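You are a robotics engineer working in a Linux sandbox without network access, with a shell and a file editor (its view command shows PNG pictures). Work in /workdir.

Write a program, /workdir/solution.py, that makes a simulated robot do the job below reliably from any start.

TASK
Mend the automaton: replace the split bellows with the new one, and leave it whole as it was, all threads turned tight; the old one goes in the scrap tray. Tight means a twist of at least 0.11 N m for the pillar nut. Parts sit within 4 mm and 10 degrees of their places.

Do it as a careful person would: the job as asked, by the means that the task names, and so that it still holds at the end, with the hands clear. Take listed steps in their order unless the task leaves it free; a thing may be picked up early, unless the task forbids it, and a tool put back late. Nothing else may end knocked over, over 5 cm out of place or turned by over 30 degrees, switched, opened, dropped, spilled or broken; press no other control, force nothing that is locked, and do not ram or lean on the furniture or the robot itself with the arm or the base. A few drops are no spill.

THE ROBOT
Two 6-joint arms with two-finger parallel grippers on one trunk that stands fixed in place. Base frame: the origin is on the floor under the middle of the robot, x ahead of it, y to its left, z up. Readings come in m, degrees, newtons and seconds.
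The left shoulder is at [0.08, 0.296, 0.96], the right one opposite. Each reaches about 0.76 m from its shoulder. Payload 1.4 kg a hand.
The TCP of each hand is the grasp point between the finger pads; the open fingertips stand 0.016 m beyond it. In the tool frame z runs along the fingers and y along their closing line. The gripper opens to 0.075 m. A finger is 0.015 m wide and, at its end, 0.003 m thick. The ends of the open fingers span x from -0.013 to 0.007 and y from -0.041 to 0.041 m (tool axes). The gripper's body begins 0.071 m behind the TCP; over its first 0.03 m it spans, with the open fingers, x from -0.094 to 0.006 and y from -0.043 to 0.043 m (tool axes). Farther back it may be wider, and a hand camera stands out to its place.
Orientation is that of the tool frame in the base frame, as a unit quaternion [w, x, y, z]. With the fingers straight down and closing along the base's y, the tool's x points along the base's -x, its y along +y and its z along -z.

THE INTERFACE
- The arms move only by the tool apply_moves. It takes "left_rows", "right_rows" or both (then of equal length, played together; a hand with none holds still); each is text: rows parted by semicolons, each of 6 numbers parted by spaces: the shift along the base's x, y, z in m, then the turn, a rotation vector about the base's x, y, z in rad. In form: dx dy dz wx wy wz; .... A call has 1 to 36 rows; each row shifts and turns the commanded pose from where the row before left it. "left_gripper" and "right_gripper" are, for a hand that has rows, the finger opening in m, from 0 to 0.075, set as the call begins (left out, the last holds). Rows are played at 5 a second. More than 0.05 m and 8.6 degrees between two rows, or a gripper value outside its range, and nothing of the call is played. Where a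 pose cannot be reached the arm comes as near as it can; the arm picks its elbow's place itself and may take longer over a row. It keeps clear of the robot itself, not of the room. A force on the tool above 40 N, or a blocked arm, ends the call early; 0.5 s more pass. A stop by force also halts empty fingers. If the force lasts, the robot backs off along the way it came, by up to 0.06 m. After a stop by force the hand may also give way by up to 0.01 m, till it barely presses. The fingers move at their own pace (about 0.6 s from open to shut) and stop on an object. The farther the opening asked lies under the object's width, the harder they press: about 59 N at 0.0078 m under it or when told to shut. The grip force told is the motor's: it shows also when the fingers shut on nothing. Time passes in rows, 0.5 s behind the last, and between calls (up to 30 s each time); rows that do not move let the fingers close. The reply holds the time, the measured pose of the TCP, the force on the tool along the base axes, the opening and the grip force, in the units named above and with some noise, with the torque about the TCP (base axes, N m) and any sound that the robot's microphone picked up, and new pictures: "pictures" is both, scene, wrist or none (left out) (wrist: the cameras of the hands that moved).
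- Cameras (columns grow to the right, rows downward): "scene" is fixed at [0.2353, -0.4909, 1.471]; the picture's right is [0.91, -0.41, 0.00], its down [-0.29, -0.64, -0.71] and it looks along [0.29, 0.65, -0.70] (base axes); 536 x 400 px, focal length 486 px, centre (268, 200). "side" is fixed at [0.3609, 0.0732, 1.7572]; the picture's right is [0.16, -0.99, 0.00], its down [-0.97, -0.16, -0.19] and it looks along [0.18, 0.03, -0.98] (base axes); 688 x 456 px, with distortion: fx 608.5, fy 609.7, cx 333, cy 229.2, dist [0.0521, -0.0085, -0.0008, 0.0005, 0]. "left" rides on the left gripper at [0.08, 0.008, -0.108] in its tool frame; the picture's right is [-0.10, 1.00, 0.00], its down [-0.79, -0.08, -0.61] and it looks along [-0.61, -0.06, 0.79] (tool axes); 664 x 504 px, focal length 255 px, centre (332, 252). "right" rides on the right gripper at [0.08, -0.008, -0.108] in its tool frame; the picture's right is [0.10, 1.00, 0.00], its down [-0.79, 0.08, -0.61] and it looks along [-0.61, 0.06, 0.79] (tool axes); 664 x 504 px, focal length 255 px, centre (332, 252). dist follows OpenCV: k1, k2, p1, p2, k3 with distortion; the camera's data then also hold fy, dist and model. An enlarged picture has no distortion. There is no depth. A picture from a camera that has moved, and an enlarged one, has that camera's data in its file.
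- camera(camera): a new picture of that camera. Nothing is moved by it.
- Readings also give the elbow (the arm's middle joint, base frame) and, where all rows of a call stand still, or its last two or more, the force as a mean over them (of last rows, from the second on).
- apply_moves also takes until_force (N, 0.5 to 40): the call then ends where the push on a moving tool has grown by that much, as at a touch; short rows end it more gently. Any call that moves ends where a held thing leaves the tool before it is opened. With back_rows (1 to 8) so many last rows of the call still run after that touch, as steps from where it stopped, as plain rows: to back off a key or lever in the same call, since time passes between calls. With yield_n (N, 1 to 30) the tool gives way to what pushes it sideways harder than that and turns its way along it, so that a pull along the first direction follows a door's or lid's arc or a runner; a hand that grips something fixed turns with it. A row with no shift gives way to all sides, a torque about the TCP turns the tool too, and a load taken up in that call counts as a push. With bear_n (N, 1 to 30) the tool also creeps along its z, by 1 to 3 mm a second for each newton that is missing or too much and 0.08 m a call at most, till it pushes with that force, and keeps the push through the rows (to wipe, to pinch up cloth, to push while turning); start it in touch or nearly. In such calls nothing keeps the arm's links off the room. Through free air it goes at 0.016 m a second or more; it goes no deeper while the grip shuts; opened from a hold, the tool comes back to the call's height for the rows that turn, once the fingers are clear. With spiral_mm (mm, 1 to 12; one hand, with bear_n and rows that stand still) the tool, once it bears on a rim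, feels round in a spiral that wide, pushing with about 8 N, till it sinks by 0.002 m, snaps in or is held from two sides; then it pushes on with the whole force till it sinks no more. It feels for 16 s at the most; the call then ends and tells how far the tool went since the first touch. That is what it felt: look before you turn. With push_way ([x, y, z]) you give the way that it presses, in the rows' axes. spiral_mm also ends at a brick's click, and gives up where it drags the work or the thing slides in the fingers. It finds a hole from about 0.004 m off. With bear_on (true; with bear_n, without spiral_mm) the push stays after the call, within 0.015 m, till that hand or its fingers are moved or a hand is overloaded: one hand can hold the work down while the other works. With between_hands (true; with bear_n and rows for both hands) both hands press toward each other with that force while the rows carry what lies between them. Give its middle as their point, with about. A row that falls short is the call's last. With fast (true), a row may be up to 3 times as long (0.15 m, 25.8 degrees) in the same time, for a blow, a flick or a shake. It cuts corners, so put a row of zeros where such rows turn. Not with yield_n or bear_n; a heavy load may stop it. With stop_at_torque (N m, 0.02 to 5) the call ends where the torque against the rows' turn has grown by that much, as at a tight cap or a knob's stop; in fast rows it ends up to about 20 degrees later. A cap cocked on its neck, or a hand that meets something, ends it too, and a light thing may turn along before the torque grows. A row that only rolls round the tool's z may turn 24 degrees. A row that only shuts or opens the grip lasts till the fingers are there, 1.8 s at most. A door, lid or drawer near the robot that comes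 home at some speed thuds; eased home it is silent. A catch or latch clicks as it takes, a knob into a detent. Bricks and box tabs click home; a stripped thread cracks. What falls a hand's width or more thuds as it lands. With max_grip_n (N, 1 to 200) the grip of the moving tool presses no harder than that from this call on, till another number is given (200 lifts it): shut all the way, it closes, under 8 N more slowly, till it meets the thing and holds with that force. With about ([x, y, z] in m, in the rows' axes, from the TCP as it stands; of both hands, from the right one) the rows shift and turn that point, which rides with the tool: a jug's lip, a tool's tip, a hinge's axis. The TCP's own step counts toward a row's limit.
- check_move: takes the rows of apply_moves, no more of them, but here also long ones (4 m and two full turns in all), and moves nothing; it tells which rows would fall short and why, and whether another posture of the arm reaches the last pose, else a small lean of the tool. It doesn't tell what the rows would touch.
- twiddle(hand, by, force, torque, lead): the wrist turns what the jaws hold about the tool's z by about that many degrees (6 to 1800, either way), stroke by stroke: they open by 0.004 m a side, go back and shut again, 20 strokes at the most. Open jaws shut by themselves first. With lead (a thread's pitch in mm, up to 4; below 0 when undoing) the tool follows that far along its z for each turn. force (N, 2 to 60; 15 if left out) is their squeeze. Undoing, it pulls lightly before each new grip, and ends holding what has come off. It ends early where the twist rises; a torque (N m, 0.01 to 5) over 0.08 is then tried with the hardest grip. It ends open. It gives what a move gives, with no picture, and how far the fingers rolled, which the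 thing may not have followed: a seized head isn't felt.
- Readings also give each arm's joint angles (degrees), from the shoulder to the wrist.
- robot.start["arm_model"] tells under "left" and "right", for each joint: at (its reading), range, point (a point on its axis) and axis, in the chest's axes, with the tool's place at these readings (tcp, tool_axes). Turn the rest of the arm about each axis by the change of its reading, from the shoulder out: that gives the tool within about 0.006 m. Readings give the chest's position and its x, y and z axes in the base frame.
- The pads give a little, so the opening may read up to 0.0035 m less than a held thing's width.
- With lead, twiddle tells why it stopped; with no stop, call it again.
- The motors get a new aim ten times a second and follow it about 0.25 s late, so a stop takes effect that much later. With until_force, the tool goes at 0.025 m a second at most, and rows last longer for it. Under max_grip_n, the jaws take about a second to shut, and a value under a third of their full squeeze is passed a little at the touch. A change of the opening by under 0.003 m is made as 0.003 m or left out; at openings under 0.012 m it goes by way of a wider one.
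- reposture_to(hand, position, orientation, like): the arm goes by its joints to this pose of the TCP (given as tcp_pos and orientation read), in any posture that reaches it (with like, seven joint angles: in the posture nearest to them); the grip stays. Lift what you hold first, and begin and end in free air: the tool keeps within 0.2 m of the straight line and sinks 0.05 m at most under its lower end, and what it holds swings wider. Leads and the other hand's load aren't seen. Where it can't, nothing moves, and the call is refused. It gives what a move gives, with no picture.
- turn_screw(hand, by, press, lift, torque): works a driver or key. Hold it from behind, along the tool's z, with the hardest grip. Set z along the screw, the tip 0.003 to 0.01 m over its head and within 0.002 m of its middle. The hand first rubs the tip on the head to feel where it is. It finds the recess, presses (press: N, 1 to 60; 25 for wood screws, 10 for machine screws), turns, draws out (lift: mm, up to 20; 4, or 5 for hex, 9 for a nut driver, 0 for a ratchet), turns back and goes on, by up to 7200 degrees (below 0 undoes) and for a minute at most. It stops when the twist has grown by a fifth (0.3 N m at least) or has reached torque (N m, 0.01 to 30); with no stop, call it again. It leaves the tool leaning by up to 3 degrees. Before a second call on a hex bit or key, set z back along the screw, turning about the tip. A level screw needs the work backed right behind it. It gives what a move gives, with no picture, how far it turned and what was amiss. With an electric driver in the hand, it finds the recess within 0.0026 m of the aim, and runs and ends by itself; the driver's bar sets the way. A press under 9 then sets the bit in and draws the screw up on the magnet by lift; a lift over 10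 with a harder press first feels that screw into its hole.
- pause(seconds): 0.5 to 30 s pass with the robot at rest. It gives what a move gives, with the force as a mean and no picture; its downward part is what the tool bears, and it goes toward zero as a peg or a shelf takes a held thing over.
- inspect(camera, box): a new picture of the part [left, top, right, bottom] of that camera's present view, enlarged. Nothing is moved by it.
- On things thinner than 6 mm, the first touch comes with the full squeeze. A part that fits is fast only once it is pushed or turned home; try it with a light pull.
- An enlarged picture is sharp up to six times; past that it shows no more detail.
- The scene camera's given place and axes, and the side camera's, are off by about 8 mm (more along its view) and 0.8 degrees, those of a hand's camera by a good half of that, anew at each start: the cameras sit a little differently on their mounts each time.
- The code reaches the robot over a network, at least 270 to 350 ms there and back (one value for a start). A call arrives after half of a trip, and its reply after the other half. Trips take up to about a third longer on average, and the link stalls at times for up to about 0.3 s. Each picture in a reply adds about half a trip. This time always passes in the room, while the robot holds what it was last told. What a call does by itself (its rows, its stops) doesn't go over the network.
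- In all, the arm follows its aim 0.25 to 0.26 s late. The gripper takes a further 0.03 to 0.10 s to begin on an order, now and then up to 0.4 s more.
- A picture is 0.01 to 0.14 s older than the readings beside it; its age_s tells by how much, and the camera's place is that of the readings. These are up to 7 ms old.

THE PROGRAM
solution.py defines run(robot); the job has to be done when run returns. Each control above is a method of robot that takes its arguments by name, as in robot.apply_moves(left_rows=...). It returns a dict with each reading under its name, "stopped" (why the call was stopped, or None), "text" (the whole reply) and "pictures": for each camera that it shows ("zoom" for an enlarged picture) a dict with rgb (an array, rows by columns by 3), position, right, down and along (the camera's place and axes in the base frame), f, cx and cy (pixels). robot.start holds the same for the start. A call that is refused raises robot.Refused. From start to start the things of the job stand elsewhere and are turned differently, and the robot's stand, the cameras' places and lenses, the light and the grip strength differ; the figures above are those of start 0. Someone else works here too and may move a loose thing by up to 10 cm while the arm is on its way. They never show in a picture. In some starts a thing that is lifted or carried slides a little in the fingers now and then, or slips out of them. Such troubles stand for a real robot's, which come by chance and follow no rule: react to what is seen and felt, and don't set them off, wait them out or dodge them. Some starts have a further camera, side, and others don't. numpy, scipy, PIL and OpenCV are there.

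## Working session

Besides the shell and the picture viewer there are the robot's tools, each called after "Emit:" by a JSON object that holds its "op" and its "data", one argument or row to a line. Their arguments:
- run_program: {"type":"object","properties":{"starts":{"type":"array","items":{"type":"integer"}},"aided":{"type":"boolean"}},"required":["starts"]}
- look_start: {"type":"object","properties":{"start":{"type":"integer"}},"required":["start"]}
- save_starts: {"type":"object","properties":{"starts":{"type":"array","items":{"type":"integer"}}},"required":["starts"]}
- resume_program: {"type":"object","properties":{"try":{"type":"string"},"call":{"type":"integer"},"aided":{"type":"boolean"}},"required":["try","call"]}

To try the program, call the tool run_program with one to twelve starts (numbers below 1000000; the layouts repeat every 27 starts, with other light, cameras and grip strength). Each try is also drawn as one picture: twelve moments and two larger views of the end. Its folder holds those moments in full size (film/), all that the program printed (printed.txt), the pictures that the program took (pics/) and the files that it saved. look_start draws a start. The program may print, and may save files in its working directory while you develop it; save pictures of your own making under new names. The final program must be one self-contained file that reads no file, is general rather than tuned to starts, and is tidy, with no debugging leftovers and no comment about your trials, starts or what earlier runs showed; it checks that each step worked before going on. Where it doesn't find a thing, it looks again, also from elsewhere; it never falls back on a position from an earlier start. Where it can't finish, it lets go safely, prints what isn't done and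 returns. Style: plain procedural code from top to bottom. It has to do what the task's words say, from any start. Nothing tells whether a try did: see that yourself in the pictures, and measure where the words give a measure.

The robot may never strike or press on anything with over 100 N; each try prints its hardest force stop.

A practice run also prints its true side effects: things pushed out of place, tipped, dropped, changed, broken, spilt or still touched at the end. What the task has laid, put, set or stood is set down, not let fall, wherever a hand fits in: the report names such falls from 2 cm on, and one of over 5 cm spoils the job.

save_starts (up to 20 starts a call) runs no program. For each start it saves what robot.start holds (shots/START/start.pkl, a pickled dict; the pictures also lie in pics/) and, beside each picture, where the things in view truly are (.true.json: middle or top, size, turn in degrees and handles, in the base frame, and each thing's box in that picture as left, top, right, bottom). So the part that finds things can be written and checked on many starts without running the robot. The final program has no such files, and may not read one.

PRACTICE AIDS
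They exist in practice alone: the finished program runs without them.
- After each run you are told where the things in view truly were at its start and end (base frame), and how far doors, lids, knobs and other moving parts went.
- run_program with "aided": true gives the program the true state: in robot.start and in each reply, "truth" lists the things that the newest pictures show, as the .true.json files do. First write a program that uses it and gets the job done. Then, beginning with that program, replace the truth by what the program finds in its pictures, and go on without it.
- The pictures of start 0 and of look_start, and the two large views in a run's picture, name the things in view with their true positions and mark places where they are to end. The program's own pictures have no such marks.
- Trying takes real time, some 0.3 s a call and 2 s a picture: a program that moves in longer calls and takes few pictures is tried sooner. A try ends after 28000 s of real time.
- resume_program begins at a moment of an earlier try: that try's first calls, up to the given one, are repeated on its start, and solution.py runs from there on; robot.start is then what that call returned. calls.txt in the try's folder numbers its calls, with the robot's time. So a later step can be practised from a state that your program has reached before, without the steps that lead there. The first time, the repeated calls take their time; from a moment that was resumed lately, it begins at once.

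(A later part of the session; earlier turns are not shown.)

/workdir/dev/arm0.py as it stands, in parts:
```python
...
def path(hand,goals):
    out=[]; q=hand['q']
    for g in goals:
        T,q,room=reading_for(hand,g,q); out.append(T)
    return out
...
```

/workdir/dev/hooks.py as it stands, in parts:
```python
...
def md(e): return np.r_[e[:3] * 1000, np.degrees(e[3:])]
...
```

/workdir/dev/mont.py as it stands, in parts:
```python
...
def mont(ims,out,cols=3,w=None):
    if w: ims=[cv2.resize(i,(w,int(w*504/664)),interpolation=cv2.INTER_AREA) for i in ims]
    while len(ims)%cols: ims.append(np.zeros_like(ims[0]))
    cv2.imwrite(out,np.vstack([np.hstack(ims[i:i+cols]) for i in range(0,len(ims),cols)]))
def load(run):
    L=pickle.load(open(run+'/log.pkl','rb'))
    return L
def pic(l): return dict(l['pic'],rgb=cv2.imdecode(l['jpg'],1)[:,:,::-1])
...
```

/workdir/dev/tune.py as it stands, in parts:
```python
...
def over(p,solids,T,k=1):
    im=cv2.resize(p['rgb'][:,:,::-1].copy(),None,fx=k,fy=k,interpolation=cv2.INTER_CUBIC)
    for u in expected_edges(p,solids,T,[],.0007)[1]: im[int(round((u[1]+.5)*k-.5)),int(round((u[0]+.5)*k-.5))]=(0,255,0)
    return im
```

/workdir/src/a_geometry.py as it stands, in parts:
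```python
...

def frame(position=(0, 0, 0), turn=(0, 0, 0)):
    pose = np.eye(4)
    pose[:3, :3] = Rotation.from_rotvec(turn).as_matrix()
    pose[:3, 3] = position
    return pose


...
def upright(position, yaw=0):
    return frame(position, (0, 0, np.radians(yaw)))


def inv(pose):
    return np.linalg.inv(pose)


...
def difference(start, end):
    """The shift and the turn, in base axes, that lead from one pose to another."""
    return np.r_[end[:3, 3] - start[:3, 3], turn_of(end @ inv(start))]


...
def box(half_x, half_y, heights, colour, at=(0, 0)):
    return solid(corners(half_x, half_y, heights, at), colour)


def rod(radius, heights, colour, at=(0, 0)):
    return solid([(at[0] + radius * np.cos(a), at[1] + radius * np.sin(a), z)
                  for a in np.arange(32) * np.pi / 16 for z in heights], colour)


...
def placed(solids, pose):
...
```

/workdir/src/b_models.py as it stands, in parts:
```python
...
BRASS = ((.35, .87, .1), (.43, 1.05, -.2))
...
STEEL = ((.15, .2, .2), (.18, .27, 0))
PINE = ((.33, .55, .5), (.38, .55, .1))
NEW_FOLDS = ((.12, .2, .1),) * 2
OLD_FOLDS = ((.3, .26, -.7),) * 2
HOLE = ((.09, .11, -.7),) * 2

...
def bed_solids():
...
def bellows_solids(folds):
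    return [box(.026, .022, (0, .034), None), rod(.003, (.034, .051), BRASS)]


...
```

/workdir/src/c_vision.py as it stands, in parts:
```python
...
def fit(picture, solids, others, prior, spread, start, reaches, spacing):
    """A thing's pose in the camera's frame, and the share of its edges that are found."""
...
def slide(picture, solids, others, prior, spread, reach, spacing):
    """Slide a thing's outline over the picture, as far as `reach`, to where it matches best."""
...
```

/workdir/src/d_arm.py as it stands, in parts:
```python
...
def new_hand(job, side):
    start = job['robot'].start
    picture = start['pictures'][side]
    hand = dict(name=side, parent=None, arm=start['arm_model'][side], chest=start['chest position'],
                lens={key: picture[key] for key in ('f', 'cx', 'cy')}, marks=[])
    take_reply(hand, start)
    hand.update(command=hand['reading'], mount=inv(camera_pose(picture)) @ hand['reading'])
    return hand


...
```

```bash
cd /workdir && cat dev/hooks.py dev/mk.py dev/lib4.py dev/lib6.py dev/e4.py dev/e7.py dev/e8.py dev/mont.py dev/tune.py
```

```text
# ---- development hooks
import pickle, base64, zlib, time
np.set_printoptions(precision=2, suppress=True, linewidth=200)
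LOG = []
def say(*a):
    with open('log.txt', 'a') as f: print(*a, file=f)
def mm(T): return np.r_[T[:3, 3] * 1000, np.degrees(turn_of(T))]
def md(e): return np.r_[e[:3] * 1000, np.degrees(e[3:])]
def keep_picture(job, hand, reply):
    p = reply['pictures']['zoom']
    LOG.append(dict(tag=job.get('tag', ''), jpg=cv2.imencode('.jpg', p['rgb'][:, :, ::-1], [1, 97])[1], pic={k: p[k] for k in ('f', 'cx', 'cy')},
        truth=reply.get('truth'), side=hand['name'], true=hand['pose'], mount=hand['mount'], gap=hand['gap'], read=hand['reading'], q=hand['joints'],
        things={n: (where(t), t['parent'] and t['parent']['name']) for n, t in job['things'].items()}))
def note_fit(job, hand, thing, picture, solids, others, prior, pose, quality, reach):
    LOG[-1].update(thing=thing['name'], prior=prior, pose=pose, quality=quality, tag=LOG[-1]['tag'] + ' ' + thing['name'] + ' %.2f' % quality,
        spots=expected_edges(picture, solids, pose, others, .0007)[1].astype(np.float32))
    e = inv(hand['pose']) @ eye(hand); a = e @ prior; b = e @ pose
    d = difference(eye(hand) @ prior, eye(hand) @ pose)
    if thing['name'] == 'bed': d = difference(hand['pose'], where(thing) @ inv(pose) @ hand['mount'])
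    say('  #%d look %s %s q %.2f reach %g' % (len(LOG) - 1, hand['name'][0], thing['name'], quality, reach), md(d))
def state(job, hand, tag):
    r = hand['reply']; n = hand['name']; T = inv(where(job['things']['bed'])) @ hand['pose'] @ PINCH
    say('%-9s' % tag, 't', r['time_s'], 'pinch', T[:3, 3] * 1000, 'yaw %.1f' % yaw_of(T), 'lag', md(difference(hand['reading'], hand['command']))[[0, 1, 2, 5]], 'F', r[n + '_force'], r[n + '_torque'], 'gap', hand['gap'], r[n + '_grasp_force'], [l for l in r['text'].split('\n') if 'sound' in l or 'heard' in l] or '')
def truth(job, *names):
    r = job['robot'].camera(camera='scene')
    if r.get('truth'): say('   TRUTH', [(t['name'][:9], t['centre'], t['yaw'], t['tilt']) for t in r['truth'] if 'centre' in t and any(n in t['name'] for n in names)])
def true_thing(job, n):
    t = [t for t in job['robot'].start['truth'] if t['name'] == n and 'centre' in t][0]
    return upright(np.r_[t['centre'][:2], .74], t['yaw'] + 90)
class Counter:
    def __init__(s, robot): s._r = robot; s.n = 0
    def __getattr__(s, k):
        v = getattr(s._r, k)
        if k in ('start', 'Refused'): return v
        def f(**kw):
            s.n += 1
            return v(**kw)
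        return f
def checkpoint(job, name):
    r = job.pop('robot'); pickle.dump(job, open('ck_%s.pkl' % name, 'wb')); job['robot'] = r
    say('CHECKPOINT', name, 'call', r.n, 'wall', round(time.time() - T0))
def restore(robot):
    job = pickle.loads(zlib.decompress(base64.b64decode(STATE))); job['robot'] = robot
    for t in job['things'].values():
        k = t['name'].split()[-1]
        if k + '_solids' in globals() and k != 'bellows': t['solids'] = globals()[k + '_solids']()
        if k == 'bellows': t['solids'] = bellows_solids(NEW_FOLDS if 'new' in t['name'] else OLD_FOLDS)
    return job
_run = run
def run(robot):
    global T0; T0 = time.time()
    try: _run(Counter(robot))
    except Exception:
        import traceback; say(traceback.format_exc()); raise
    finally: pickle.dump(LOG, open('log.pkl', 'wb')); say('END wall', round(time.time() - T0))
"""mk.py [experiment.py|-] [checkpoint.pkl] -> solution.py ; mk.py final -> tidy build"""
import sys,glob,base64,zlib,subprocess
src=''.join(open(f).read() for f in sorted(glob.glob('/workdir/src/*.py')))
a=sys.argv[1:]
if a and a[0]=='final':
    src=''.join(l for l in src.splitlines(True) if not l.rstrip().endswith('#dev'))
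else:
    if a and a[0]!='-': src+=open(a[0]).read()
    src+='\n'+open('/workdir/dev/hooks.py').read()
    if len(a)>1: src+='\nSTATE=%r\n'%base64.b64encode(zlib.compress(open(a[1],'rb').read()))
open('/workdir/solution.py','w').write(src)
subprocess.run(['python3','-c','import solution'],cwd='/workdir')
def opening(robot):
    job = dict(robot=robot, things={})
    L, R = job['hands'] = [new_hand(job, s) for s in ('left', 'right')]
    B = true_thing(job, 'movement bed')
    bed = add_thing(job, 'bed', bed_solids(), B)
    plate = add_thing(job, 'plate', plate_solids(), frame((0, 0, PLATE_Z)), bed)
    add_thing(job, 'finch', finch_solids(), frame(), plate)
    add_thing(job, 'old bellows', bellows_solids(OLD_FOLDS), frame((0, BELLOWS_Y, FLOOR_Z)), bed)
    add_thing(job, 'left nut', nut_solids(), frame((0, PILLAR_Y, NUT_Z)), bed)
    add_thing(job, 'right nut', nut_solids(), frame((0, -PILLAR_Y, NUT_Z)), bed)
    for h, s in ((R, -1), (L, 1)):
        pics = []
        for p in ((.28, .08 * s, .97), (.3, .2 * s, .97), (.3, .32 * s, .98)):
            if s == 1: p = np.add(p, (0, .05, 0))
            play(job, h, [grasp(p, 0, 0)], rest=1); pics.append(fingertip_picture(job, h))
            zoom(job, h, corners(9, 9, (1,)))
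            if abs(p[1] - B[1, 3]) < .25: sight_bed(job, h, (.05,))
        h['marks'] = []; h['pose'] = h['reading']
        calibrate(h, pics)
    return job, L, R, B
def stroke(job, h, B, c, y0, y1, tilt, gap, wait, per=20, **kw):
    ys = np.linspace(y0, y1, int(np.ceil(abs(y1 - y0) / per)) + 1)[1:]
    return travel(job, h, *[B @ grasp(c, y, tilt) for y in ys], gap=gap, wait=wait, max_grip_n=30, fast=per > 8, turn=25 if per > 8 else 8.5, **kw)
def approach(job, h, g, gap):
    travel(job, h, raised(g, .07), gap=gap, rest=1); sight_bed(job, h)
    travel(job, h, raised(g, .02), rest=1); sight_bed(job, h)
    travel(job, h, g, stride=.01); settle(job, h, g); sight_bed(job, h); settle(job, h, g)
def opening(robot):
    job = dict(robot=robot, things={})
    L, R = job['hands'] = [new_hand(job, s) for s in ('left', 'right')]
    B = true_thing(job, 'movement bed')
    bed = add_thing(job, 'bed', bed_solids(), B)
    plate = add_thing(job, 'plate', plate_solids(), frame((0, 0, PLATE_Z)), bed)
    add_thing(job, 'finch', finch_solids(), frame(), plate)
    add_thing(job, 'old bellows', bellows_solids(OLD_FOLDS), frame((0, BELLOWS_Y, FLOOR_Z)), bed)
    add_thing(job, 'left nut', nut_solids(), frame((0, PILLAR_Y, NUT_Z)), bed)
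    add_thing(job, 'right nut', nut_solids(), frame((0, -PILLAR_Y, NUT_Z)), bed)
    for h, s in ((R, -1), (L, 1)):
        pics = []
        for p in ((.28, .08 * s, .97), (.3, .2 * s, .97), (.3, .32 * s, .98)):
            if s == 1: p = np.add(p, (0, .05, 0))
            play(job, h, [grasp(p, 0, 0)], rest=1); pics.append(fingertip_picture(job, h))
            zoom(job, h, corners(9, 9, (1,)))
            if abs(p[1] - B[1, 3]) < .25: sight_bed(job, h, (.05,))
        h['marks'] = []; h['pose'] = h['reading']
        calibrate(h, pics)
    return job, L, R, B
def stroke(job, h, B, c, y0, y1, tilt, gap, wait, per=20, **kw):
    ys = np.linspace(y0, y1, int(np.ceil(abs(y1 - y0) / per)) + 1)[1:]
    return travel(job, h, *[B @ grasp(c, y, tilt) for y in ys], gap=gap, wait=wait, max_grip_n=30, fast=per > 8, turn=25 if per > 8 else 8.5, **kw)
def approach(job, h, g, gap):
    travel(job, h, raised(g, .07), gap=gap, rest=1); sight_bed(job, h)
    travel(job, h, raised(g, .02), rest=1); sight_bed(job, h)
    travel(job, h, g, stride=.01); settle(job, h, g); sight_bed(job, h); settle(job, h, g)
def tr(job, L, *names):
    zoom(job, L, corners(9, 9, (1,)))
    say('    TR', [(t['name'][:9], t['centre'], t['yaw'], t['tilt']) for t in LOG[-1]['truth'] if 'centre' in t and any(n in t['name'] for n in names)])
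def look_held(job, h, thing, reach=0):
    seen = look_at(job, h, thing, np.repeat([.003, .05], 3), reach)
    if seen is not None: put(thing, eye(h) @ seen, h)
    say('   held', mm(inv(where(job['things']['bed'])) @ where(thing)))
def carry(job, h, *goals, **kw):
    lead = difference(h['reading'], h['command'])
    return play(job, h, [changed(r, lead) for r in readings_for(h, goals)[0]], **kw)
def side_pics(job, h, size=.16):
    for cam in ('scene', 'side'):
        p = job['robot'].camera(camera=cam)['pictures'][cam]
        u = pixels(p, apply(inv(camera_pose(p)), apply(h['pose'], (0, 0, -.07)))); w = size * p['f'] / .8
        H, W = p['rgb'].shape[:2]
        r = job['robot'].inspect(camera=cam, box=[int(v) for v in (max(0, u[0] - w * 1.3), max(0, u[1] - w), min(W, u[0] + w * 1.3), min(H, u[1] + w))]); keep_picture(job, h, r); LOG[-1]['cam'] = camera_pose(r['pictures']['zoom'])
def opening(robot):
    job = dict(robot=robot, things={})
    L, R = job['hands'] = [new_hand(job, s) for s in ('left', 'right')]
    B = true_thing(job, 'movement bed')
    bed = add_thing(job, 'bed', bed_solids(), B)
    plate = add_thing(job, 'plate', plate_solids(), frame((0, 0, PLATE_Z)), bed)
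    add_thing(job, 'finch', finch_solids(), frame(), plate)
    add_thing(job, 'old bellows', bellows_solids(OLD_FOLDS), frame((0, BELLOWS_Y, FLOOR_Z)), bed)
    add_thing(job, 'left nut', nut_solids(), frame((0, PILLAR_Y, NUT_Z)), bed)
    add_thing(job, 'right nut', nut_solids(), frame((0, -PILLAR_Y, NUT_Z)), bed)
    for h, s in ((R, -1), (L, 1)):
        pics = []
        for p in ((.28, .08 * s, .97), (.3, .2 * s, .97), (.3, .32 * s, .98)):
            if s == 1: p = np.add(p, (0, .05, 0))
            play(job, h, [grasp(p, 0, 0)], rest=1); pics.append(fingertip_picture(job, h))
            zoom(job, h, corners(9, 9, (1,)))
            if abs(p[1] - B[1, 3]) < .25: sight_bed(job, h, (.05,))
        h['marks'] = []; h['pose'] = h['reading']
        calibrate(h, pics)
    return job, L, R, B
def stroke(job, h, B, c, y0, y1, tilt, gap, wait, per=20, **kw):
    ys = np.linspace(y0, y1, int(np.ceil(abs(y1 - y0) / per)) + 1)[1:]
    return travel(job, h, *[B @ grasp(c, y, tilt) for y in ys], gap=gap, wait=wait, max_grip_n=30, fast=per > 8, turn=25 if per > 8 else 8.5, **kw)
def approach(job, h, g, gap):
    travel(job, h, raised(g, .07), gap=gap, rest=1); sight_bed(job, h)
    travel(job, h, raised(g, .02), rest=1); sight_bed(job, h)
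    travel(job, h, g, stride=.01); settle(job, h, g); sight_bed(job, h); settle(job, h, g)
def run(robot):
    job, L, R, B = opening(robot); T = job['things']
    travel(job, L, B @ grasp((-.06, 0, .2), 0, 25), rest=1); sight_bed(job, L, (.04,))
    for nut, y0, y1, tilt, spot in ((T['left nut'], -65, 55, 15, (-.11, .09, 0)), (T['right nut'], -60, 40, 22, (-.11, -.07, 0))):
        job['tag'] = nut['name']
        c = nut['pose'][:3, 3] + (0, 0, .0102)
        for y in (y1, (y0 + y1) / 2):
            travel(job, L, B @ grasp(c + (0, 0, .08), y, tilt), rest=1); sight_bed(job, L)
        approach(job, L, B @ grasp(c, y0, tilt), .034)
        checkpoint(job, 'at_' + nut['name'][0])
        done = 0
        while done < 7 * 360:
            stroke(job, L, B, c, y0, y1, tilt, 0, 4); done += y1 - y0; state(job, L, 'turn %d' % done)
            if done >= 7 * 360: break
            c[2] = NUT_Z + .0102 + min(done / 360 * PITCH, .005); nut['pose'][2, 3] = c[2] - .0102
            stroke(job, L, B, c, y1, y0, tilt, .034, 2)
            if done % (4 * (y1 - y0)) == 0: sight_bed(job, L); truth(job, 'nut', 'bed')
        zoom(job, L, apply(L['mount'], corners(.025, .025, (0, .03))))
        put(nut, where(nut), L)
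        for dz in (5, 10, 16, 30):
            travel(job, L, B @ grasp(c + (0, 0, dz / 1000), y1, tilt), stride=.003); state(job, L, 'lift %d' % dz)
        truth(job, 'nut', 'bed')
        zoom(job, L, apply(L['mount'], corners(.025, .025, (0, .03))))
        checkpoint(job, 'off_' + nut['name'][0])
        g = B @ grasp(np.add(spot, (0, 0, .0102)), 0, tilt)
        travel(job, L, raised(g, .1), raised(g, .015), rest=1)
        zoom(job, L, apply(L['mount'], corners(.025, .025, (0, .03))))
        for dz in (8, 4, 2, 0, -2, -4, -6):
            travel(job, L, raised(g, dz / 1000)); state(job, L, 'down %d' % dz); truth(job, 'nut')
        set_fingers(job, L, .04); put(nut, B @ frame(spot))
        zoom(job, L, apply(L['mount'], corners(.025, .025, (0, .03))))
        travel(job, L, raised(g, .03), rest=1); zoom(job, L, apply(L['mount'], corners(.025, .025, (0.02, .07))))
        travel(job, L, raised(g, .15)); truth(job, 'nut', 'bed')
    checkpoint(job, 'nuts')
def opening(robot):
    job = dict(robot=robot, things={})
    L, R = job['hands'] = [new_hand(job, s) for s in ('left', 'right')]
    B = true_thing(job, 'movement bed')
    bed = add_thing(job, 'bed', bed_solids(), B)
    plate = add_thing(job, 'plate', plate_solids(), frame((0, 0, PLATE_Z)), bed)
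    add_thing(job, 'finch', finch_solids(), frame(), plate)
    add_thing(job, 'old bellows', bellows_solids(OLD_FOLDS), frame((0, BELLOWS_Y, FLOOR_Z)), bed)
    add_thing(job, 'left nut', nut_solids(), frame((0, PILLAR_Y, NUT_Z)), bed)
    add_thing(job, 'right nut', nut_solids(), frame((0, -PILLAR_Y, NUT_Z)), bed)
    for h, s in ((R, -1), (L, 1)):
        pics = []
        for p in ((.28, .08 * s, .97), (.3, .2 * s, .97), (.3, .32 * s, .98)):
            if s == 1: p = np.add(p, (0, .05, 0))
            play(job, h, [grasp(p, 0, 0)], rest=1); pics.append(fingertip_picture(job, h))
            zoom(job, h, corners(9, 9, (1,)))
            if abs(p[1] - B[1, 3]) < .25: sight_bed(job, h, (.05,))
        h['marks'] = []; h['pose'] = h['reading']
        calibrate(h, pics)
    return job, L, R, B
def stroke(job, h, B, c, y0, y1, tilt, gap, wait, per=20, **kw):
    ys = np.linspace(y0, y1, int(np.ceil(abs(y1 - y0) / per)) + 1)[1:]
    return travel(job, h, *[B @ grasp(c, y, tilt) for y in ys], gap=gap, wait=wait, max_grip_n=30, fast=per > 8, turn=25 if per > 8 else 8.5, **kw)
def approach(job, h, g, gap):
    travel(job, h, raised(g, .07), gap=gap, rest=1); sight_bed(job, h)
    travel(job, h, raised(g, .02), rest=1); sight_bed(job, h)
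    travel(job, h, g, stride=.01); settle(job, h, g); sight_bed(job, h); settle(job, h, g)
def tr(job, L, *names):
    zoom(job, L, corners(9, 9, (1,)))
    say('    TR', [(t['name'][:9], t['centre'], t['yaw'], t['tilt']) for t in LOG[-1]['truth'] if 'centre' in t and any(n in t['name'] for n in names)])
def look_held(job, h, thing, reach=0):
    seen = look_at(job, h, thing, np.repeat([.003, .05], 3), reach)
    if seen is not None: put(thing, eye(h) @ seen, h)
    say('   held', mm(inv(where(job['things']['bed'])) @ where(thing)))
def carry(job, h, *goals, **kw):
    lead = difference(h['reading'], h['command'])
    return play(job, h, [changed(r, lead) for r in readings_for(h, goals)[0]], **kw)
def side_pics(job, h, size=.16):
    for cam in ('scene', 'side'):
        p = job['robot'].camera(camera=cam)['pictures'][cam]
        u = pixels(p, apply(inv(camera_pose(p)), apply(h['pose'], (0, 0, -.07)))); w = size * p['f'] / .8
        H, W = p['rgb'].shape[:2]
        r = job['robot'].inspect(camera=cam, box=[int(v) for v in (max(0, u[0] - w * 1.3), max(0, u[1] - w), min(W, u[0] + w * 1.3), min(H, u[1] + w))]); keep_picture(job, h, r); LOG[-1]['cam'] = camera_pose(r['pictures']['zoom'])
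def run(robot):
    job = restore(robot); L, R = job['hands']; T = job['things']; B = where(T['bed']); plate = T['plate']
    job['tag'] = 'plate'
    c = np.array([0, .05, .0692]); yaw, tilt = -90, 28
    g = B @ grasp(c, yaw, tilt)
    travel(job, L, raised(g, .1), rest=1); sight_bed(job, L)
    travel(job, L, raised(g, .02), gap=.062, rest=1); sight_bed(job, L)
    travel(job, L, g, stride=.01); settle(job, L, g, .0003); sight_bed(job, L); settle(job, L, g, .0003); state(job, L, 'at')
    set_fingers(job, L, 0, 200); state(job, L, 'grip'); sight_bed(job, L); state(job, L, 'grip')
    put(plate, where(plate), L)
    for dz in (12, 24, 36, 48):
        travel(job, L, raised(g, dz / 1000), stride=.004); state(job, L, 'lift %d' % dz); tr(job, L, 'plate', 'clock', 'bed')
    look_held(job, L, plate); sight_bed(job, L); look_held(job, L, plate)
    side_pics(job, L)
    spot = B @ frame((-.19, 0, 0)); g = spot @ inv(plate['pose'])
    carry(job, L, raised(L['pose'], .01), raised(g, .1), raised(g, .02), stride=.015); state(job, L, 'over'); look_held(job, L, plate); tr(job, L, 'plate', 'clock')
    side_pics(job, L)
    for dz in (10, 3, -3):
        travel(job, L, raised(g, dz / 1000), stride=.003); state(job, L, 'down %d' % dz); tr(job, L, 'plate', 'clock')
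    set_fingers(job, L, .062); put(plate, spot); state(job, L, 'open')
    travel(job, L, raised(g, .02), rest=1); look_at(job, L, plate, np.repeat([.005, .05], 3), .01)
    travel(job, L, raised(g, .14)); tr(job, L, 'plate', 'clock')
    job['tag'] = 'open'
    c = np.array([0, BELLOWS_Y, .07])
    for y, t, dz in ((-80, 25, .05), (-40, 25, .04), (0, 25, .04), (30, 25, .04)):
        travel(job, L, B @ grasp(c + (0, 0, dz + .05), y, t), B @ grasp(c + (0, 0, dz), y, t), rest=1, gap=.075); sight_bed(job, L)
        zoom(job, L, apply(inv(eye(L)) @ B, corners(.035, .035, (.02, .08), (0, BELLOWS_Y))))
    N = true_thing(job, 'new bellows'); job['tag'] = 'new'
    for y, t, dz in ((0, 35, .1), (0, 35, .04), (-40, 35, .04)):
        travel(job, L, grasp(N[:3, 3] + (0, 0, .05 + dz), y, t), rest=1); sight_bed(job, L)
        zoom(job, L, apply(inv(eye(L)) @ N, corners(.03, .03, (0, .055))))
    travel(job, L, B @ grasp((0, 0, .15), 0, 25))
    checkpoint(job, 'open')
def run(robot):
    job = dict(robot=robot, things={})
    L, R = job['hands'] = [new_hand(job, s) for s in ('left', 'right')]
    play(job, R, [grasp((.3, -.33, 1.), 0, 10)])
    rng = np.random.default_rng(1); out = []
    for p, yaw, tilt in (((.5, .12, .93), 0, 22), ((.43, .2, .93), -90, 28)):
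        play(job, L, [grasp(p, yaw, tilt)], rest=2)
        q0 = inverse(L, L['reading'], L['joints'])[0]; T0, J = forward(L, q0); C0 = L['command']; R0 = L['reading']
        dq = np.zeros(6); way = np.ones(6)
        for k in range(60):
            way = np.where(rng.random(6) < .2, -way, way); way = np.where(np.abs(dq) > 1.5, -np.sign(dq), way)
            dq = dq + way * rng.random(6) * .4
            play(job, L, [changed(C0, J @ np.radians(dq))], rest=0 if k % 2 else 1)
            a = np.degrees(np.linalg.solve(J, difference(R0, L['reading'])))
            out.append(np.r_[a, np.degrees(np.linalg.solve(J, difference(L['reading'], L['command']))), L['force'], L['reply']['time_s']])
    np.save('band.npy', out)
"""mont.py RUN "[idx]" cols width [overlay 0/1]"""
import pickle,sys,numpy as np,cv2
def mont(ims,out,cols=3,w=None):
    if w: ims=[cv2.resize(i,(w,int(w*504/664)),interpolation=cv2.INTER_AREA) for i in ims]
    while len(ims)%cols: ims.append(np.zeros_like(ims[0]))
    cv2.imwrite(out,np.vstack([np.hstack(ims[i:i+cols]) for i in range(0,len(ims),cols)]))
def load(run):
    L=pickle.load(open(run+'/log.pkl','rb'))
    return L
def pic(l): return dict(l['pic'],rgb=cv2.imdecode(l['jpg'],1)[:,:,::-1])
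def show(l,i,spots=None):
    im=cv2.imdecode(l['jpg'],1)
    if spots is not None:
        for u in spots: im[int(round(u[1])),int(round(u[0]))]=(0,255,0)
    im=cv2.resize(im,(664,504)); cv2.putText(im,'%d %s'%(i,l['tag']),(5,20),0,0.6,(0,255,0),2); return im
if __name__=='__main__':
    L=load(sys.argv[1]); a=sys.argv
    ims=[show(L[i],i,L[i].get('spots') if len(a)<6 or a[5]=='1' else None) for i in eval(a[2])]
    mont(ims,'/workdir/dev/out.png',int(a[3]) if len(a)>3 else 3,int(a[4]) if len(a)>4 else None)
import sys; sys.path.insert(0,'/workdir/dev'); sys.path.insert(0,'/workdir')
from mont import *
from solution import *
def score(p,solids,T,others=[]):
    P,U,N,D=expected_edges(p,solids,T,others,.0008)
    im=tones(p)*COLOUR_WEIGHT
    g=np.einsum('ijk,ik->ij',sample(im,U[:,None]+1.0*N[:,None])-sample(im,U[:,None]-1.0*N[:,None]),D/norm(D)[:,None])
    return np.clip(g,-.05,.3).mean()
def tune(views,model,P,keys,span=.0012,rounds=2):
    for r in range(rounds):
        for k in keys:
            xs=P[k]+np.linspace(-span,span,13)/(1+2*r)
            sc=[sum(score(p,model({**P,k:x}),T) for p,T in views) for x in xs]
            P[k]=round(float(xs[np.argmax(sc)]),5)
    return P
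def over(p,solids,T,k=1):
    im=cv2.resize(p['rgb'][:,:,::-1].copy(),None,fx=k,fy=k,interpolation=cv2.INTER_CUBIC)
    for u in expected_edges(p,solids,T,[],.0007)[1]: im[int(round((u[1]+.5)*k-.5)),int(round((u[0]+.5)*k-.5))]=(0,255,0)
    return im
```

View /workdir/start0/pics/000_scene.png

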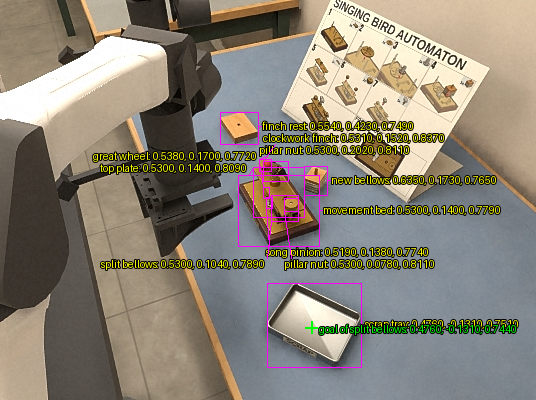

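```bash
cd /workdir && python3 - <<'E'
import pickle,cv2,numpy as np
ims=[]
for s in range(20):
    d=pickle.load(open(f'shots/{s}/start.pkl','rb'))
    im=d['pictures']['scene']['rgb'][:,:,::-1].copy()
    print(s,list(d['pictures']),im.shape,np.round(d['pictures']['scene']['position'],2),round(d['pictures']['scene']['f']),d['left_tcp_pos'],d['right_tcp_pos'], d['chest position'])
    im=cv2.resize(im,(400,300)); cv2.putText(im,str(s),(5,20),0,.7,(0,255,0),2); ims.append(im)
cv2.imwrite('dev/out.png',np.vstack([np.hstack(ims[i:i+5]) for i in range(0,20,5)]))
E
cat shots/0/pics/*scene.true.json | head -c 3000
```

```text
0 ['scene', 'right', 'left', 'side'] (400, 536, 3) [ 0.24 -0.49  1.47] 486 [0.3158, 0.2327, 0.9804] [0.2706, -0.0306, 0.9807] [0.0001, -0.0002, 0.9599]
1 ['scene', 'right', 'left', 'side'] (400, 536, 3) [0.05 0.86 1.53] 550 [0.3156, 0.1046, 0.9812] [0.301, -0.1439, 0.9815] [0.0, -0.0002, 0.96]
2 ['scene', 'right', 'left', 'side'] (400, 536, 3) [ 0.78 -0.28  1.57] 456 [0.3294, 0.2167, 0.9802] [0.2643, -0.0662, 0.9807] [0.0001, 0.0, 0.9601]
3 ['scene', 'right', 'left', 'side'] (400, 536, 3) [0.72 0.68 1.37] 471 [0.3267, 0.3148, 1.03] [0.2682, -0.0473, 0.9806] [-0.0, 0.0002, 0.9599]
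4 ['scene', 'right', 'left', 'side'] (400, 536, 3) [0.26 0.62 1.48] 550 [0.3046, 0.2504, 0.9813] [0.2718, -0.0293, 0.9803] [-0.0, 0.0001, 0.96]
5 ['scene', 'right', 'left', 'side'] (400, 536, 3) [0.84 0.4  1.49] 428 [0.3091, 0.2472, 1.0015] [0.2615, -0.0775, 0.9808] [0.0001, -0.0, 0.9599]
6 ['scene', 'right', 'left', 'side'] (400, 536, 3) [ 0.68 -0.15  1.7 ] 425 [0.3071, 0.245, 0.9804] [0.2639, -0.0715, 1.0213] [-0.0, -0.0001, 0.9601]
7 ['scene', 'right', 'left', 'side'] (400, 536, 3) [0.14 0.66 1.31] 533 [0.2856, 0.1721, 1.0312] [0.2701, -0.0401, 0.9802] [-0.0001, 0.0002, 0.9599]
8 ['scene', 'right', 'left', 'side'] (400, 536, 3) [0.07 0.98 1.54] 550 [0.2927, 0.167, 0.9809] [0.2693, -0.042, 0.9809] [0.0001, 0.0001, 0.9602]
9 ['scene', 'right', 'left', 'side'] (400, 536, 3) [ 0.17 -0.53  1.48] 515 [0.3372, 0.2081, 0.9806] [0.2685, -0.0523, 0.9806] [-0.0, -0.0, 0.96]
10 ['scene', 'right', 'left', 'side'] (400, 536, 3) [0.52 0.74 1.76] 550 [0.2902, 0.164, 1.0154] [0.2663, -0.065, 0.9826] [-0.0001, 0.0, 0.9601]
11 ['scene', 'right', 'left', 'side'] (400, 536, 3) [ 0.16 -0.4   1.53] 537 [0.2927, 0.1612, 0.9808] [0.2639, -0.0696, 0.9806] [-0.0001, -0.0, 0.9601]
12 ['scene', 'right', 'left', 'side'] (400, 536, 3) [-0.11  0.74  1.5 ] 550 [0.2944, 0.1546, 0.9808] [0.2608, -0.0801, 0.9808] [-0.0, -0.0001, 0.9601]
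13 ['scene', 'right', 'left', 'side'] (400, 536, 3) [-0.04  0.59  1.37] 513 [0.3369, 0.2074, 0.981] [0.2645, -0.0678, 0.9811] [0.0001, -0.0, 0.9599]
14 ['scene', 'right', 'left', 'side'] (400, 536, 3) [0.91 0.29 1.5 ] 452 [0.3235, 0.2263, 1.0108] [0.2681, -0.0473, 0.9801] [0.0, 0.0, 0.96]
15 ['scene', 'right', 'left', 'side'] (400, 536, 3) [0.2  0.65 1.31] 541 [0.3048, 0.1342, 0.9813] [0.3108, -0.1188, 0.9804] [0.0, -0.0, 0.96]
16 ['scene', 'right', 'left', 'side'] (400, 536, 3) [0.18 0.78 1.85] 550 [0.304, 0.1379, 0.981] [0.3027, -0.1388, 0.9806] [0.0, -0.0001, 0.96]
17 ['scene', 'right', 'left', 'side'] (400, 536, 3) [ 0.24 -0.53  1.5 ] 506 [0.2926, 0.1622, 0.9812] [0.2639, -0.0676, 0.9809] [-0.0002, 0.0002, 0.96]
18 ['scene', 'right', 'left', 'side'] (400, 536, 3) [0.08 0.63 1.42] 550 [0.2434, 0.1226, 1.0315] [0.2611, -0.0789, 0.9809] [0.0002, -0.0001, 0.9599]
19 ['scene', 'right', 'left', 'side'] (400, 536, 3) [0.74 0.4  1.55] 441 [0.2963, 0.1543, 0.9813] [0.3132, -0.1148, 0.9808] [-0.0, -0.0001, 0.9598]
{"time_s": 0.0, "things": [{"name": "great wheel", "centre": [0.538, 0.17, 0.772], "size": [0.048, 0.048, 0.016], "yaw": -90.0, "tilt": 0, "foot_top_z": [0.764, 0.78], "box": [263, 187, 269, 198]}, {"name": "song pinion", "centre": [0.519, 0.138, 0.774], "size": [0.023, 0.023, 0.02], "yaw": -90.0, "tilt": 0, "foot_top_z": [0.764, 0.784], "box": [266, 197, 272, 208]}, {"name": "new bellows", "centre": [0.635, 0.173, 0.765], "size": [0.034, 0.044, 0.051], "yaw": 129.0, "tilt": 0, "foot_top_z": [0.74, 0.791], "box": [304, 166, 327, 195]}, {"name": "top plate", "centre": [0.53, 0.14, 0.809], "size": [0.145, 0.046, 0.018], "yaw": -90.0, "tilt": 0, "foot_top_z": [0.8, 0.818], "box": [253, 167, 304, 217]}, {"name": "pillar nut", "centre": [0.53, 0.202, 0.811], "size": [0.025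, 0.025, 0.015], "yaw": -90.0, "tilt": 0, "foot_top_z": [0.804, 0.819], "box": [259, 159, 271, 171]}, {"name": "pillar nut", "centre": [0.53, 0.078, 0.811], "size": [0.025, 0.025, 0.015], "yaw": -90.0, "tilt": 0, "foot_top_z": [0.804, 0.819], "box": [284, 198, 298, 211]}, {"name": "clockwork finch", "centre": [0.531, 0.152, 0.837], "size": [0.022, 0.054, 0.061], "yaw": -90.0, "tilt": 0, "foot_top_z": [0.806, 0.867], "box": [263, 161, 288, 181]}, {"name": "split bellows", "centre": [0.53, 0.104, 0.789], "size": [0.034, 0.044, 0.051], "yaw": -90.0, "tilt": 0, "foot_top_z": [0.764, 0.815], "box": [271, 195, 298, 221]}, {"name": "scrap", "top": [0.476, -0.131, 0.744], "size": [0.124, 0.094], "yaw": -54.0}, {"name": "scrap tray", "centre": [0.476, -0.131, 0.751], "size": [0.13, 0.1, 0.022], "yaw": -54.0, "tilt": 0, "foot_top_z": [0.74, 0.762], "box": [267, 283, 361, 367]}, {"name": "movement bed", "centre": [0.53, 0.14, 0.779], "size": [0.17, 0.11, 0.078], "yaw": -90.0, "tilt": 0, "foot_top_z": [0.74, 0.818], "box": [238, 175, 319, 246]}, {"name": "finch rest", "centre": [0.554, 0.423, 0.749], "size": [0.09, 0.06, 0.018], "yaw": -87.0, "tilt": 0, "foot_top_z": [0.74, 0.758], "box": [220, 112, 258, 144]}]}
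```

View /workdir/dev/out.png

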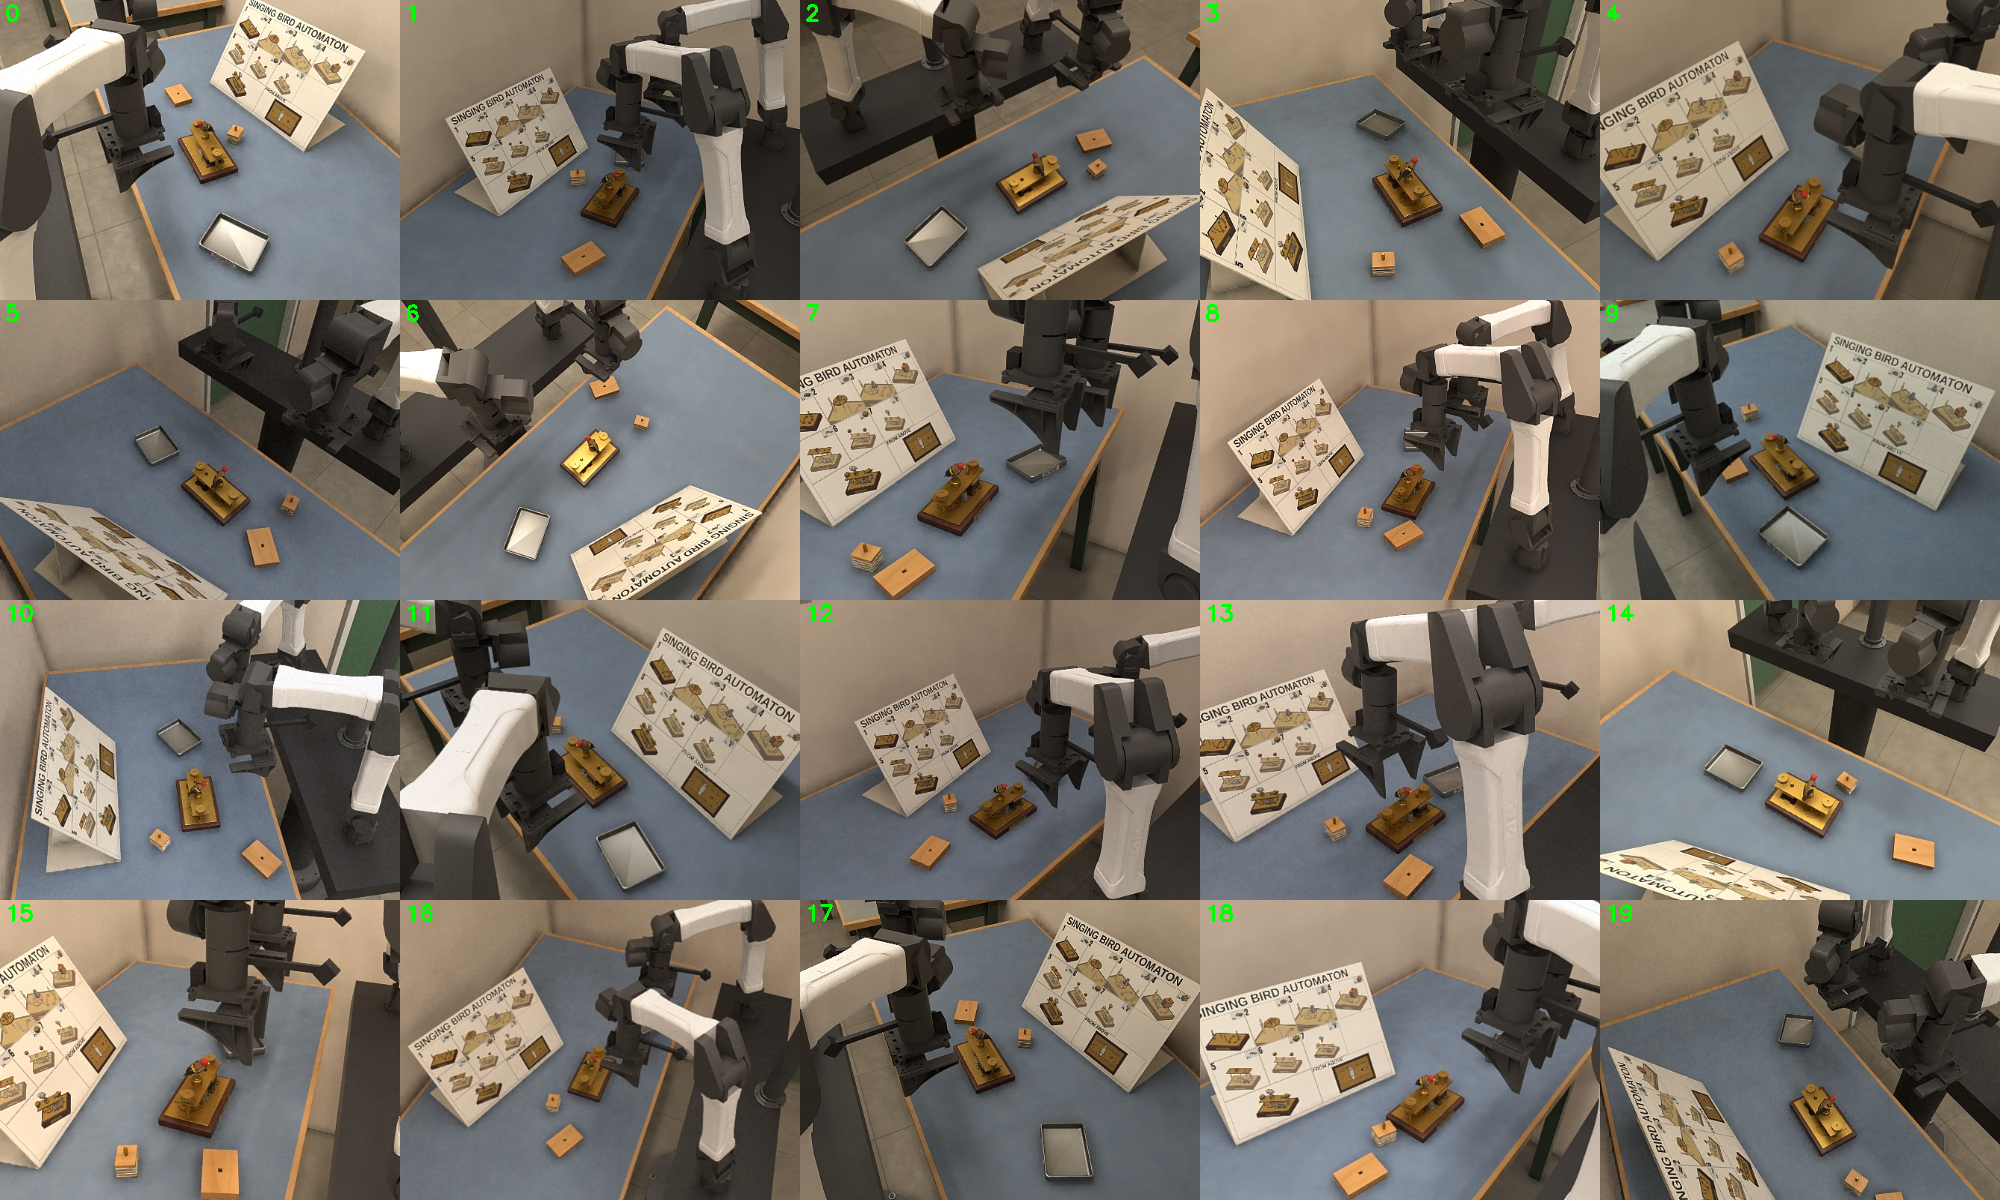

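```bash
cd /workdir && nproc && free -g | head -2 && python3 - <<'E'
import sys; sys.path.insert(0,'dev')
from mont import *
L=load('runs/012_start0')
for i,l in enumerate(L): print(i,l['tag'],round(l['pic']['f']),end=' | ')
E
```

```text
2
               total        used        free      shared  buff/cache   available
Mem:               3           0           3           0           0           3
0 plate bed 0.76 568 | 1 plate bed 0.87 503 | 2 plate bed 0.81 513 | 3 plate bed 0.84 516 | 4 plate 255 | 5 plate 255 | 6 plate 255 | 7 plate 255 | 8 plate plate 0.70 1057 | 9 plate bed 0.94 517 | 10 plate plate 0.70 1057 | 11 plate 998 | 12 plate 1134 | 13 plate plate 0.68 1057 | 14 plate 255 | 15 plate 998 | 16 plate 1156 | 17 plate 255 | 18 plate 255 | 19 plate 255 | 20 plate plate 0.88 742 | 21 plate 255 | 22 open bed 0.84 439 | 23 open 738 | 24 open bed 0.79 475 | 25 open 586 | 26 open bed 0.69 470 | 27 open 701 | 28 open bed 0.67 534 | 29 open 623 | 30 new bed 0.00 255 | 31 new bed 0.00 255 | 32 new 809 | 33 new bed 1.00 255 | 34 new 636 | 35 new bed 0.85 479 | 36 new 734 | 
```

```bash
cd /workdir && python3 dev/mont.py runs/012_start0 "[23,25,27,32,34,36]" 3 520 0
```

```text
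(no output)
```

View /workdir/dev/out.png

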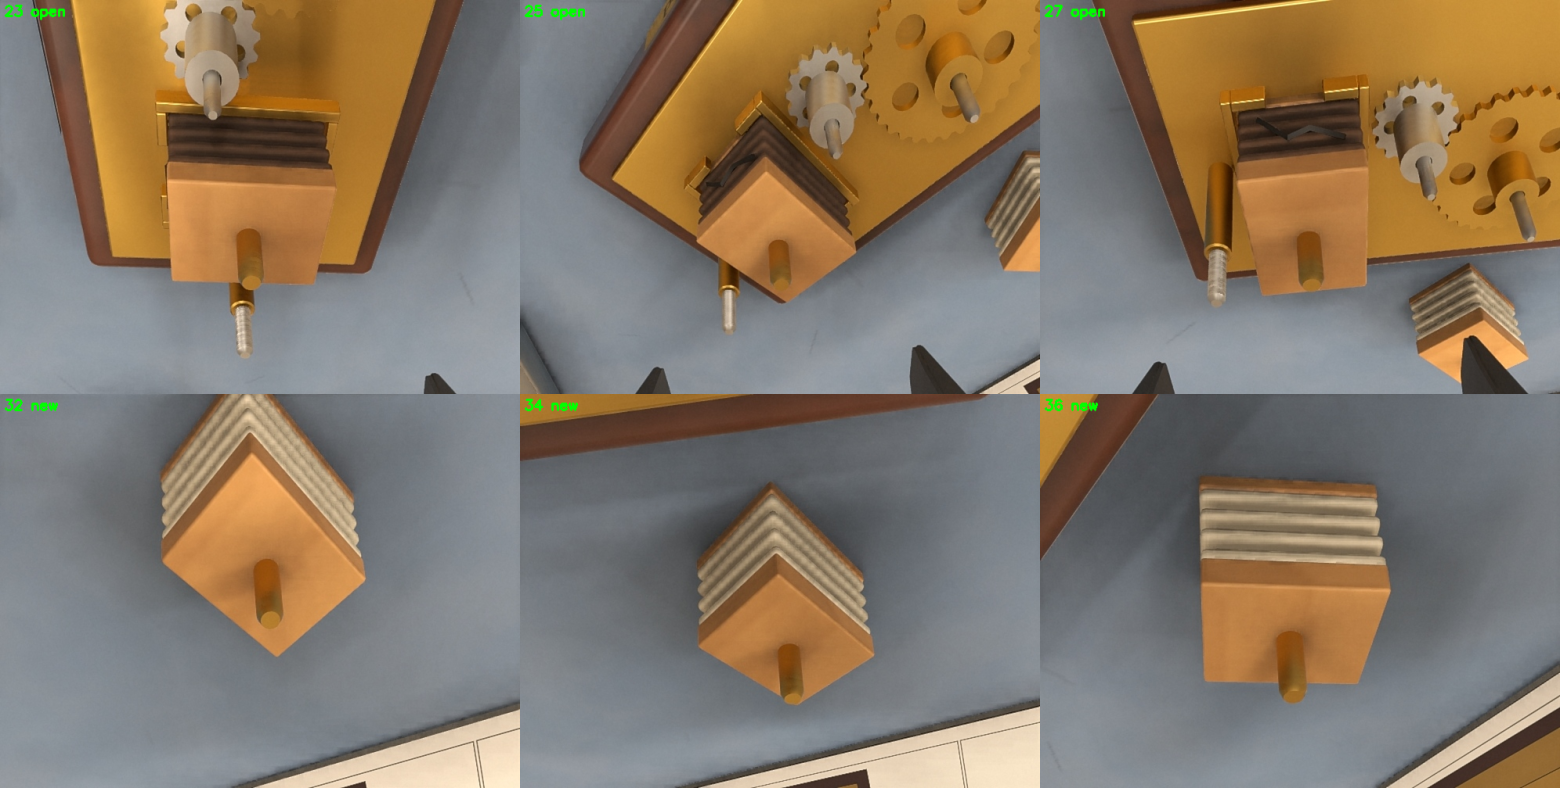

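```bash
cd /workdir && python3 - <<'E'
import re
s=open('src/b_models.py').read()
s=s.replace("""PINE = ((.33, .55, .5), (.38, .55, .1))
NEW_FOLDS = ((.12, .2, .1),) * 2
OLD_FOLDS = ((.3, .26, -.7),) * 2
""","""PINE = ((.36, .55, .4), (.38, .55, .05))
PIPE = ((.35, .87, -.1), (.5, .95, -.25))
NEW_FOLDS = ((.11, .22, .35),) * 2
OLD_FOLDS = ((.29, .26, -.85),) * 2
TIN = ((.1, .15, 0),) * 2
""")
s=s.replace("""    return [box(.026, .022, (0, .034), None), rod(.003, (.034, .051), BRASS)]
""","""    return [box(.022, .017, (0, .0045), PINE), box(.0215, .0165, (.0045, .027), folds),
            box(.022, .017, (.027, .034), PINE), rod(.0032, (.034, .051), PIPE)]


def tray_solids():
    return [box(.065, .05, (0, .022), TIN)]
""")
open('src/b_models.py','w').write(s)
E
python3 dev/mk.py dev/e8.py && python3 - <<'E'
import sys; sys.path.insert(0,'dev')
from tune import *
L=load('runs/012_start0'); ims=[]
for i in [23,25,27,32,34,36]:
    l=L[i]; p=pic(l); E=l['true']@inv(l['mount'])
    if i<30: W=l['things']['old bellows'][0]; S=bellows_solids(OLD_FOLDS); O=placed(bed_solids(),inv(E)@l['things']['bed'][0])
    else: W=upright((.635,.173,.74),129+90); S=bellows_solids(NEW_FOLDS); O=[]
    pr=inv(E)@W; sp=np.repeat([.01,.1],3)
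    st,sc=slide(p,S,O,pr,sp,.015,.0015)
    T,q=fit(p,S,O,pr,sp,st,np.array([2.2,1.4,.7,.4])*.001,.00075)
    print(i,round(sc,2),round(q,2),md(difference(W,E@T)))
    ims.append(over(p,S,T))
mont(ims,'dev/out.png',3,520)
E
```

```text
23 0.35 0.67 [-0.71  0.74  0.4  -0.82  0.65 -0.6 ]
25 0.33 0.65 [-1.11  0.84  0.86 -0.09 -0.24 -0.2 ]
27 0.38 0.71 [-0.09  0.4   0.32 -0.16 -0.55 -0.15]
32 0.45 0.67 [-0.28  2.32  0.41  0.43 -0.85  0.63]
34 0.44 0.68 [ 1.28  3.12  0.97  0.23 -1.78  1.29]
36 0.39 0.63 [ 0.34  1.96  1.33 -0.9  -0.72  0.63]
```

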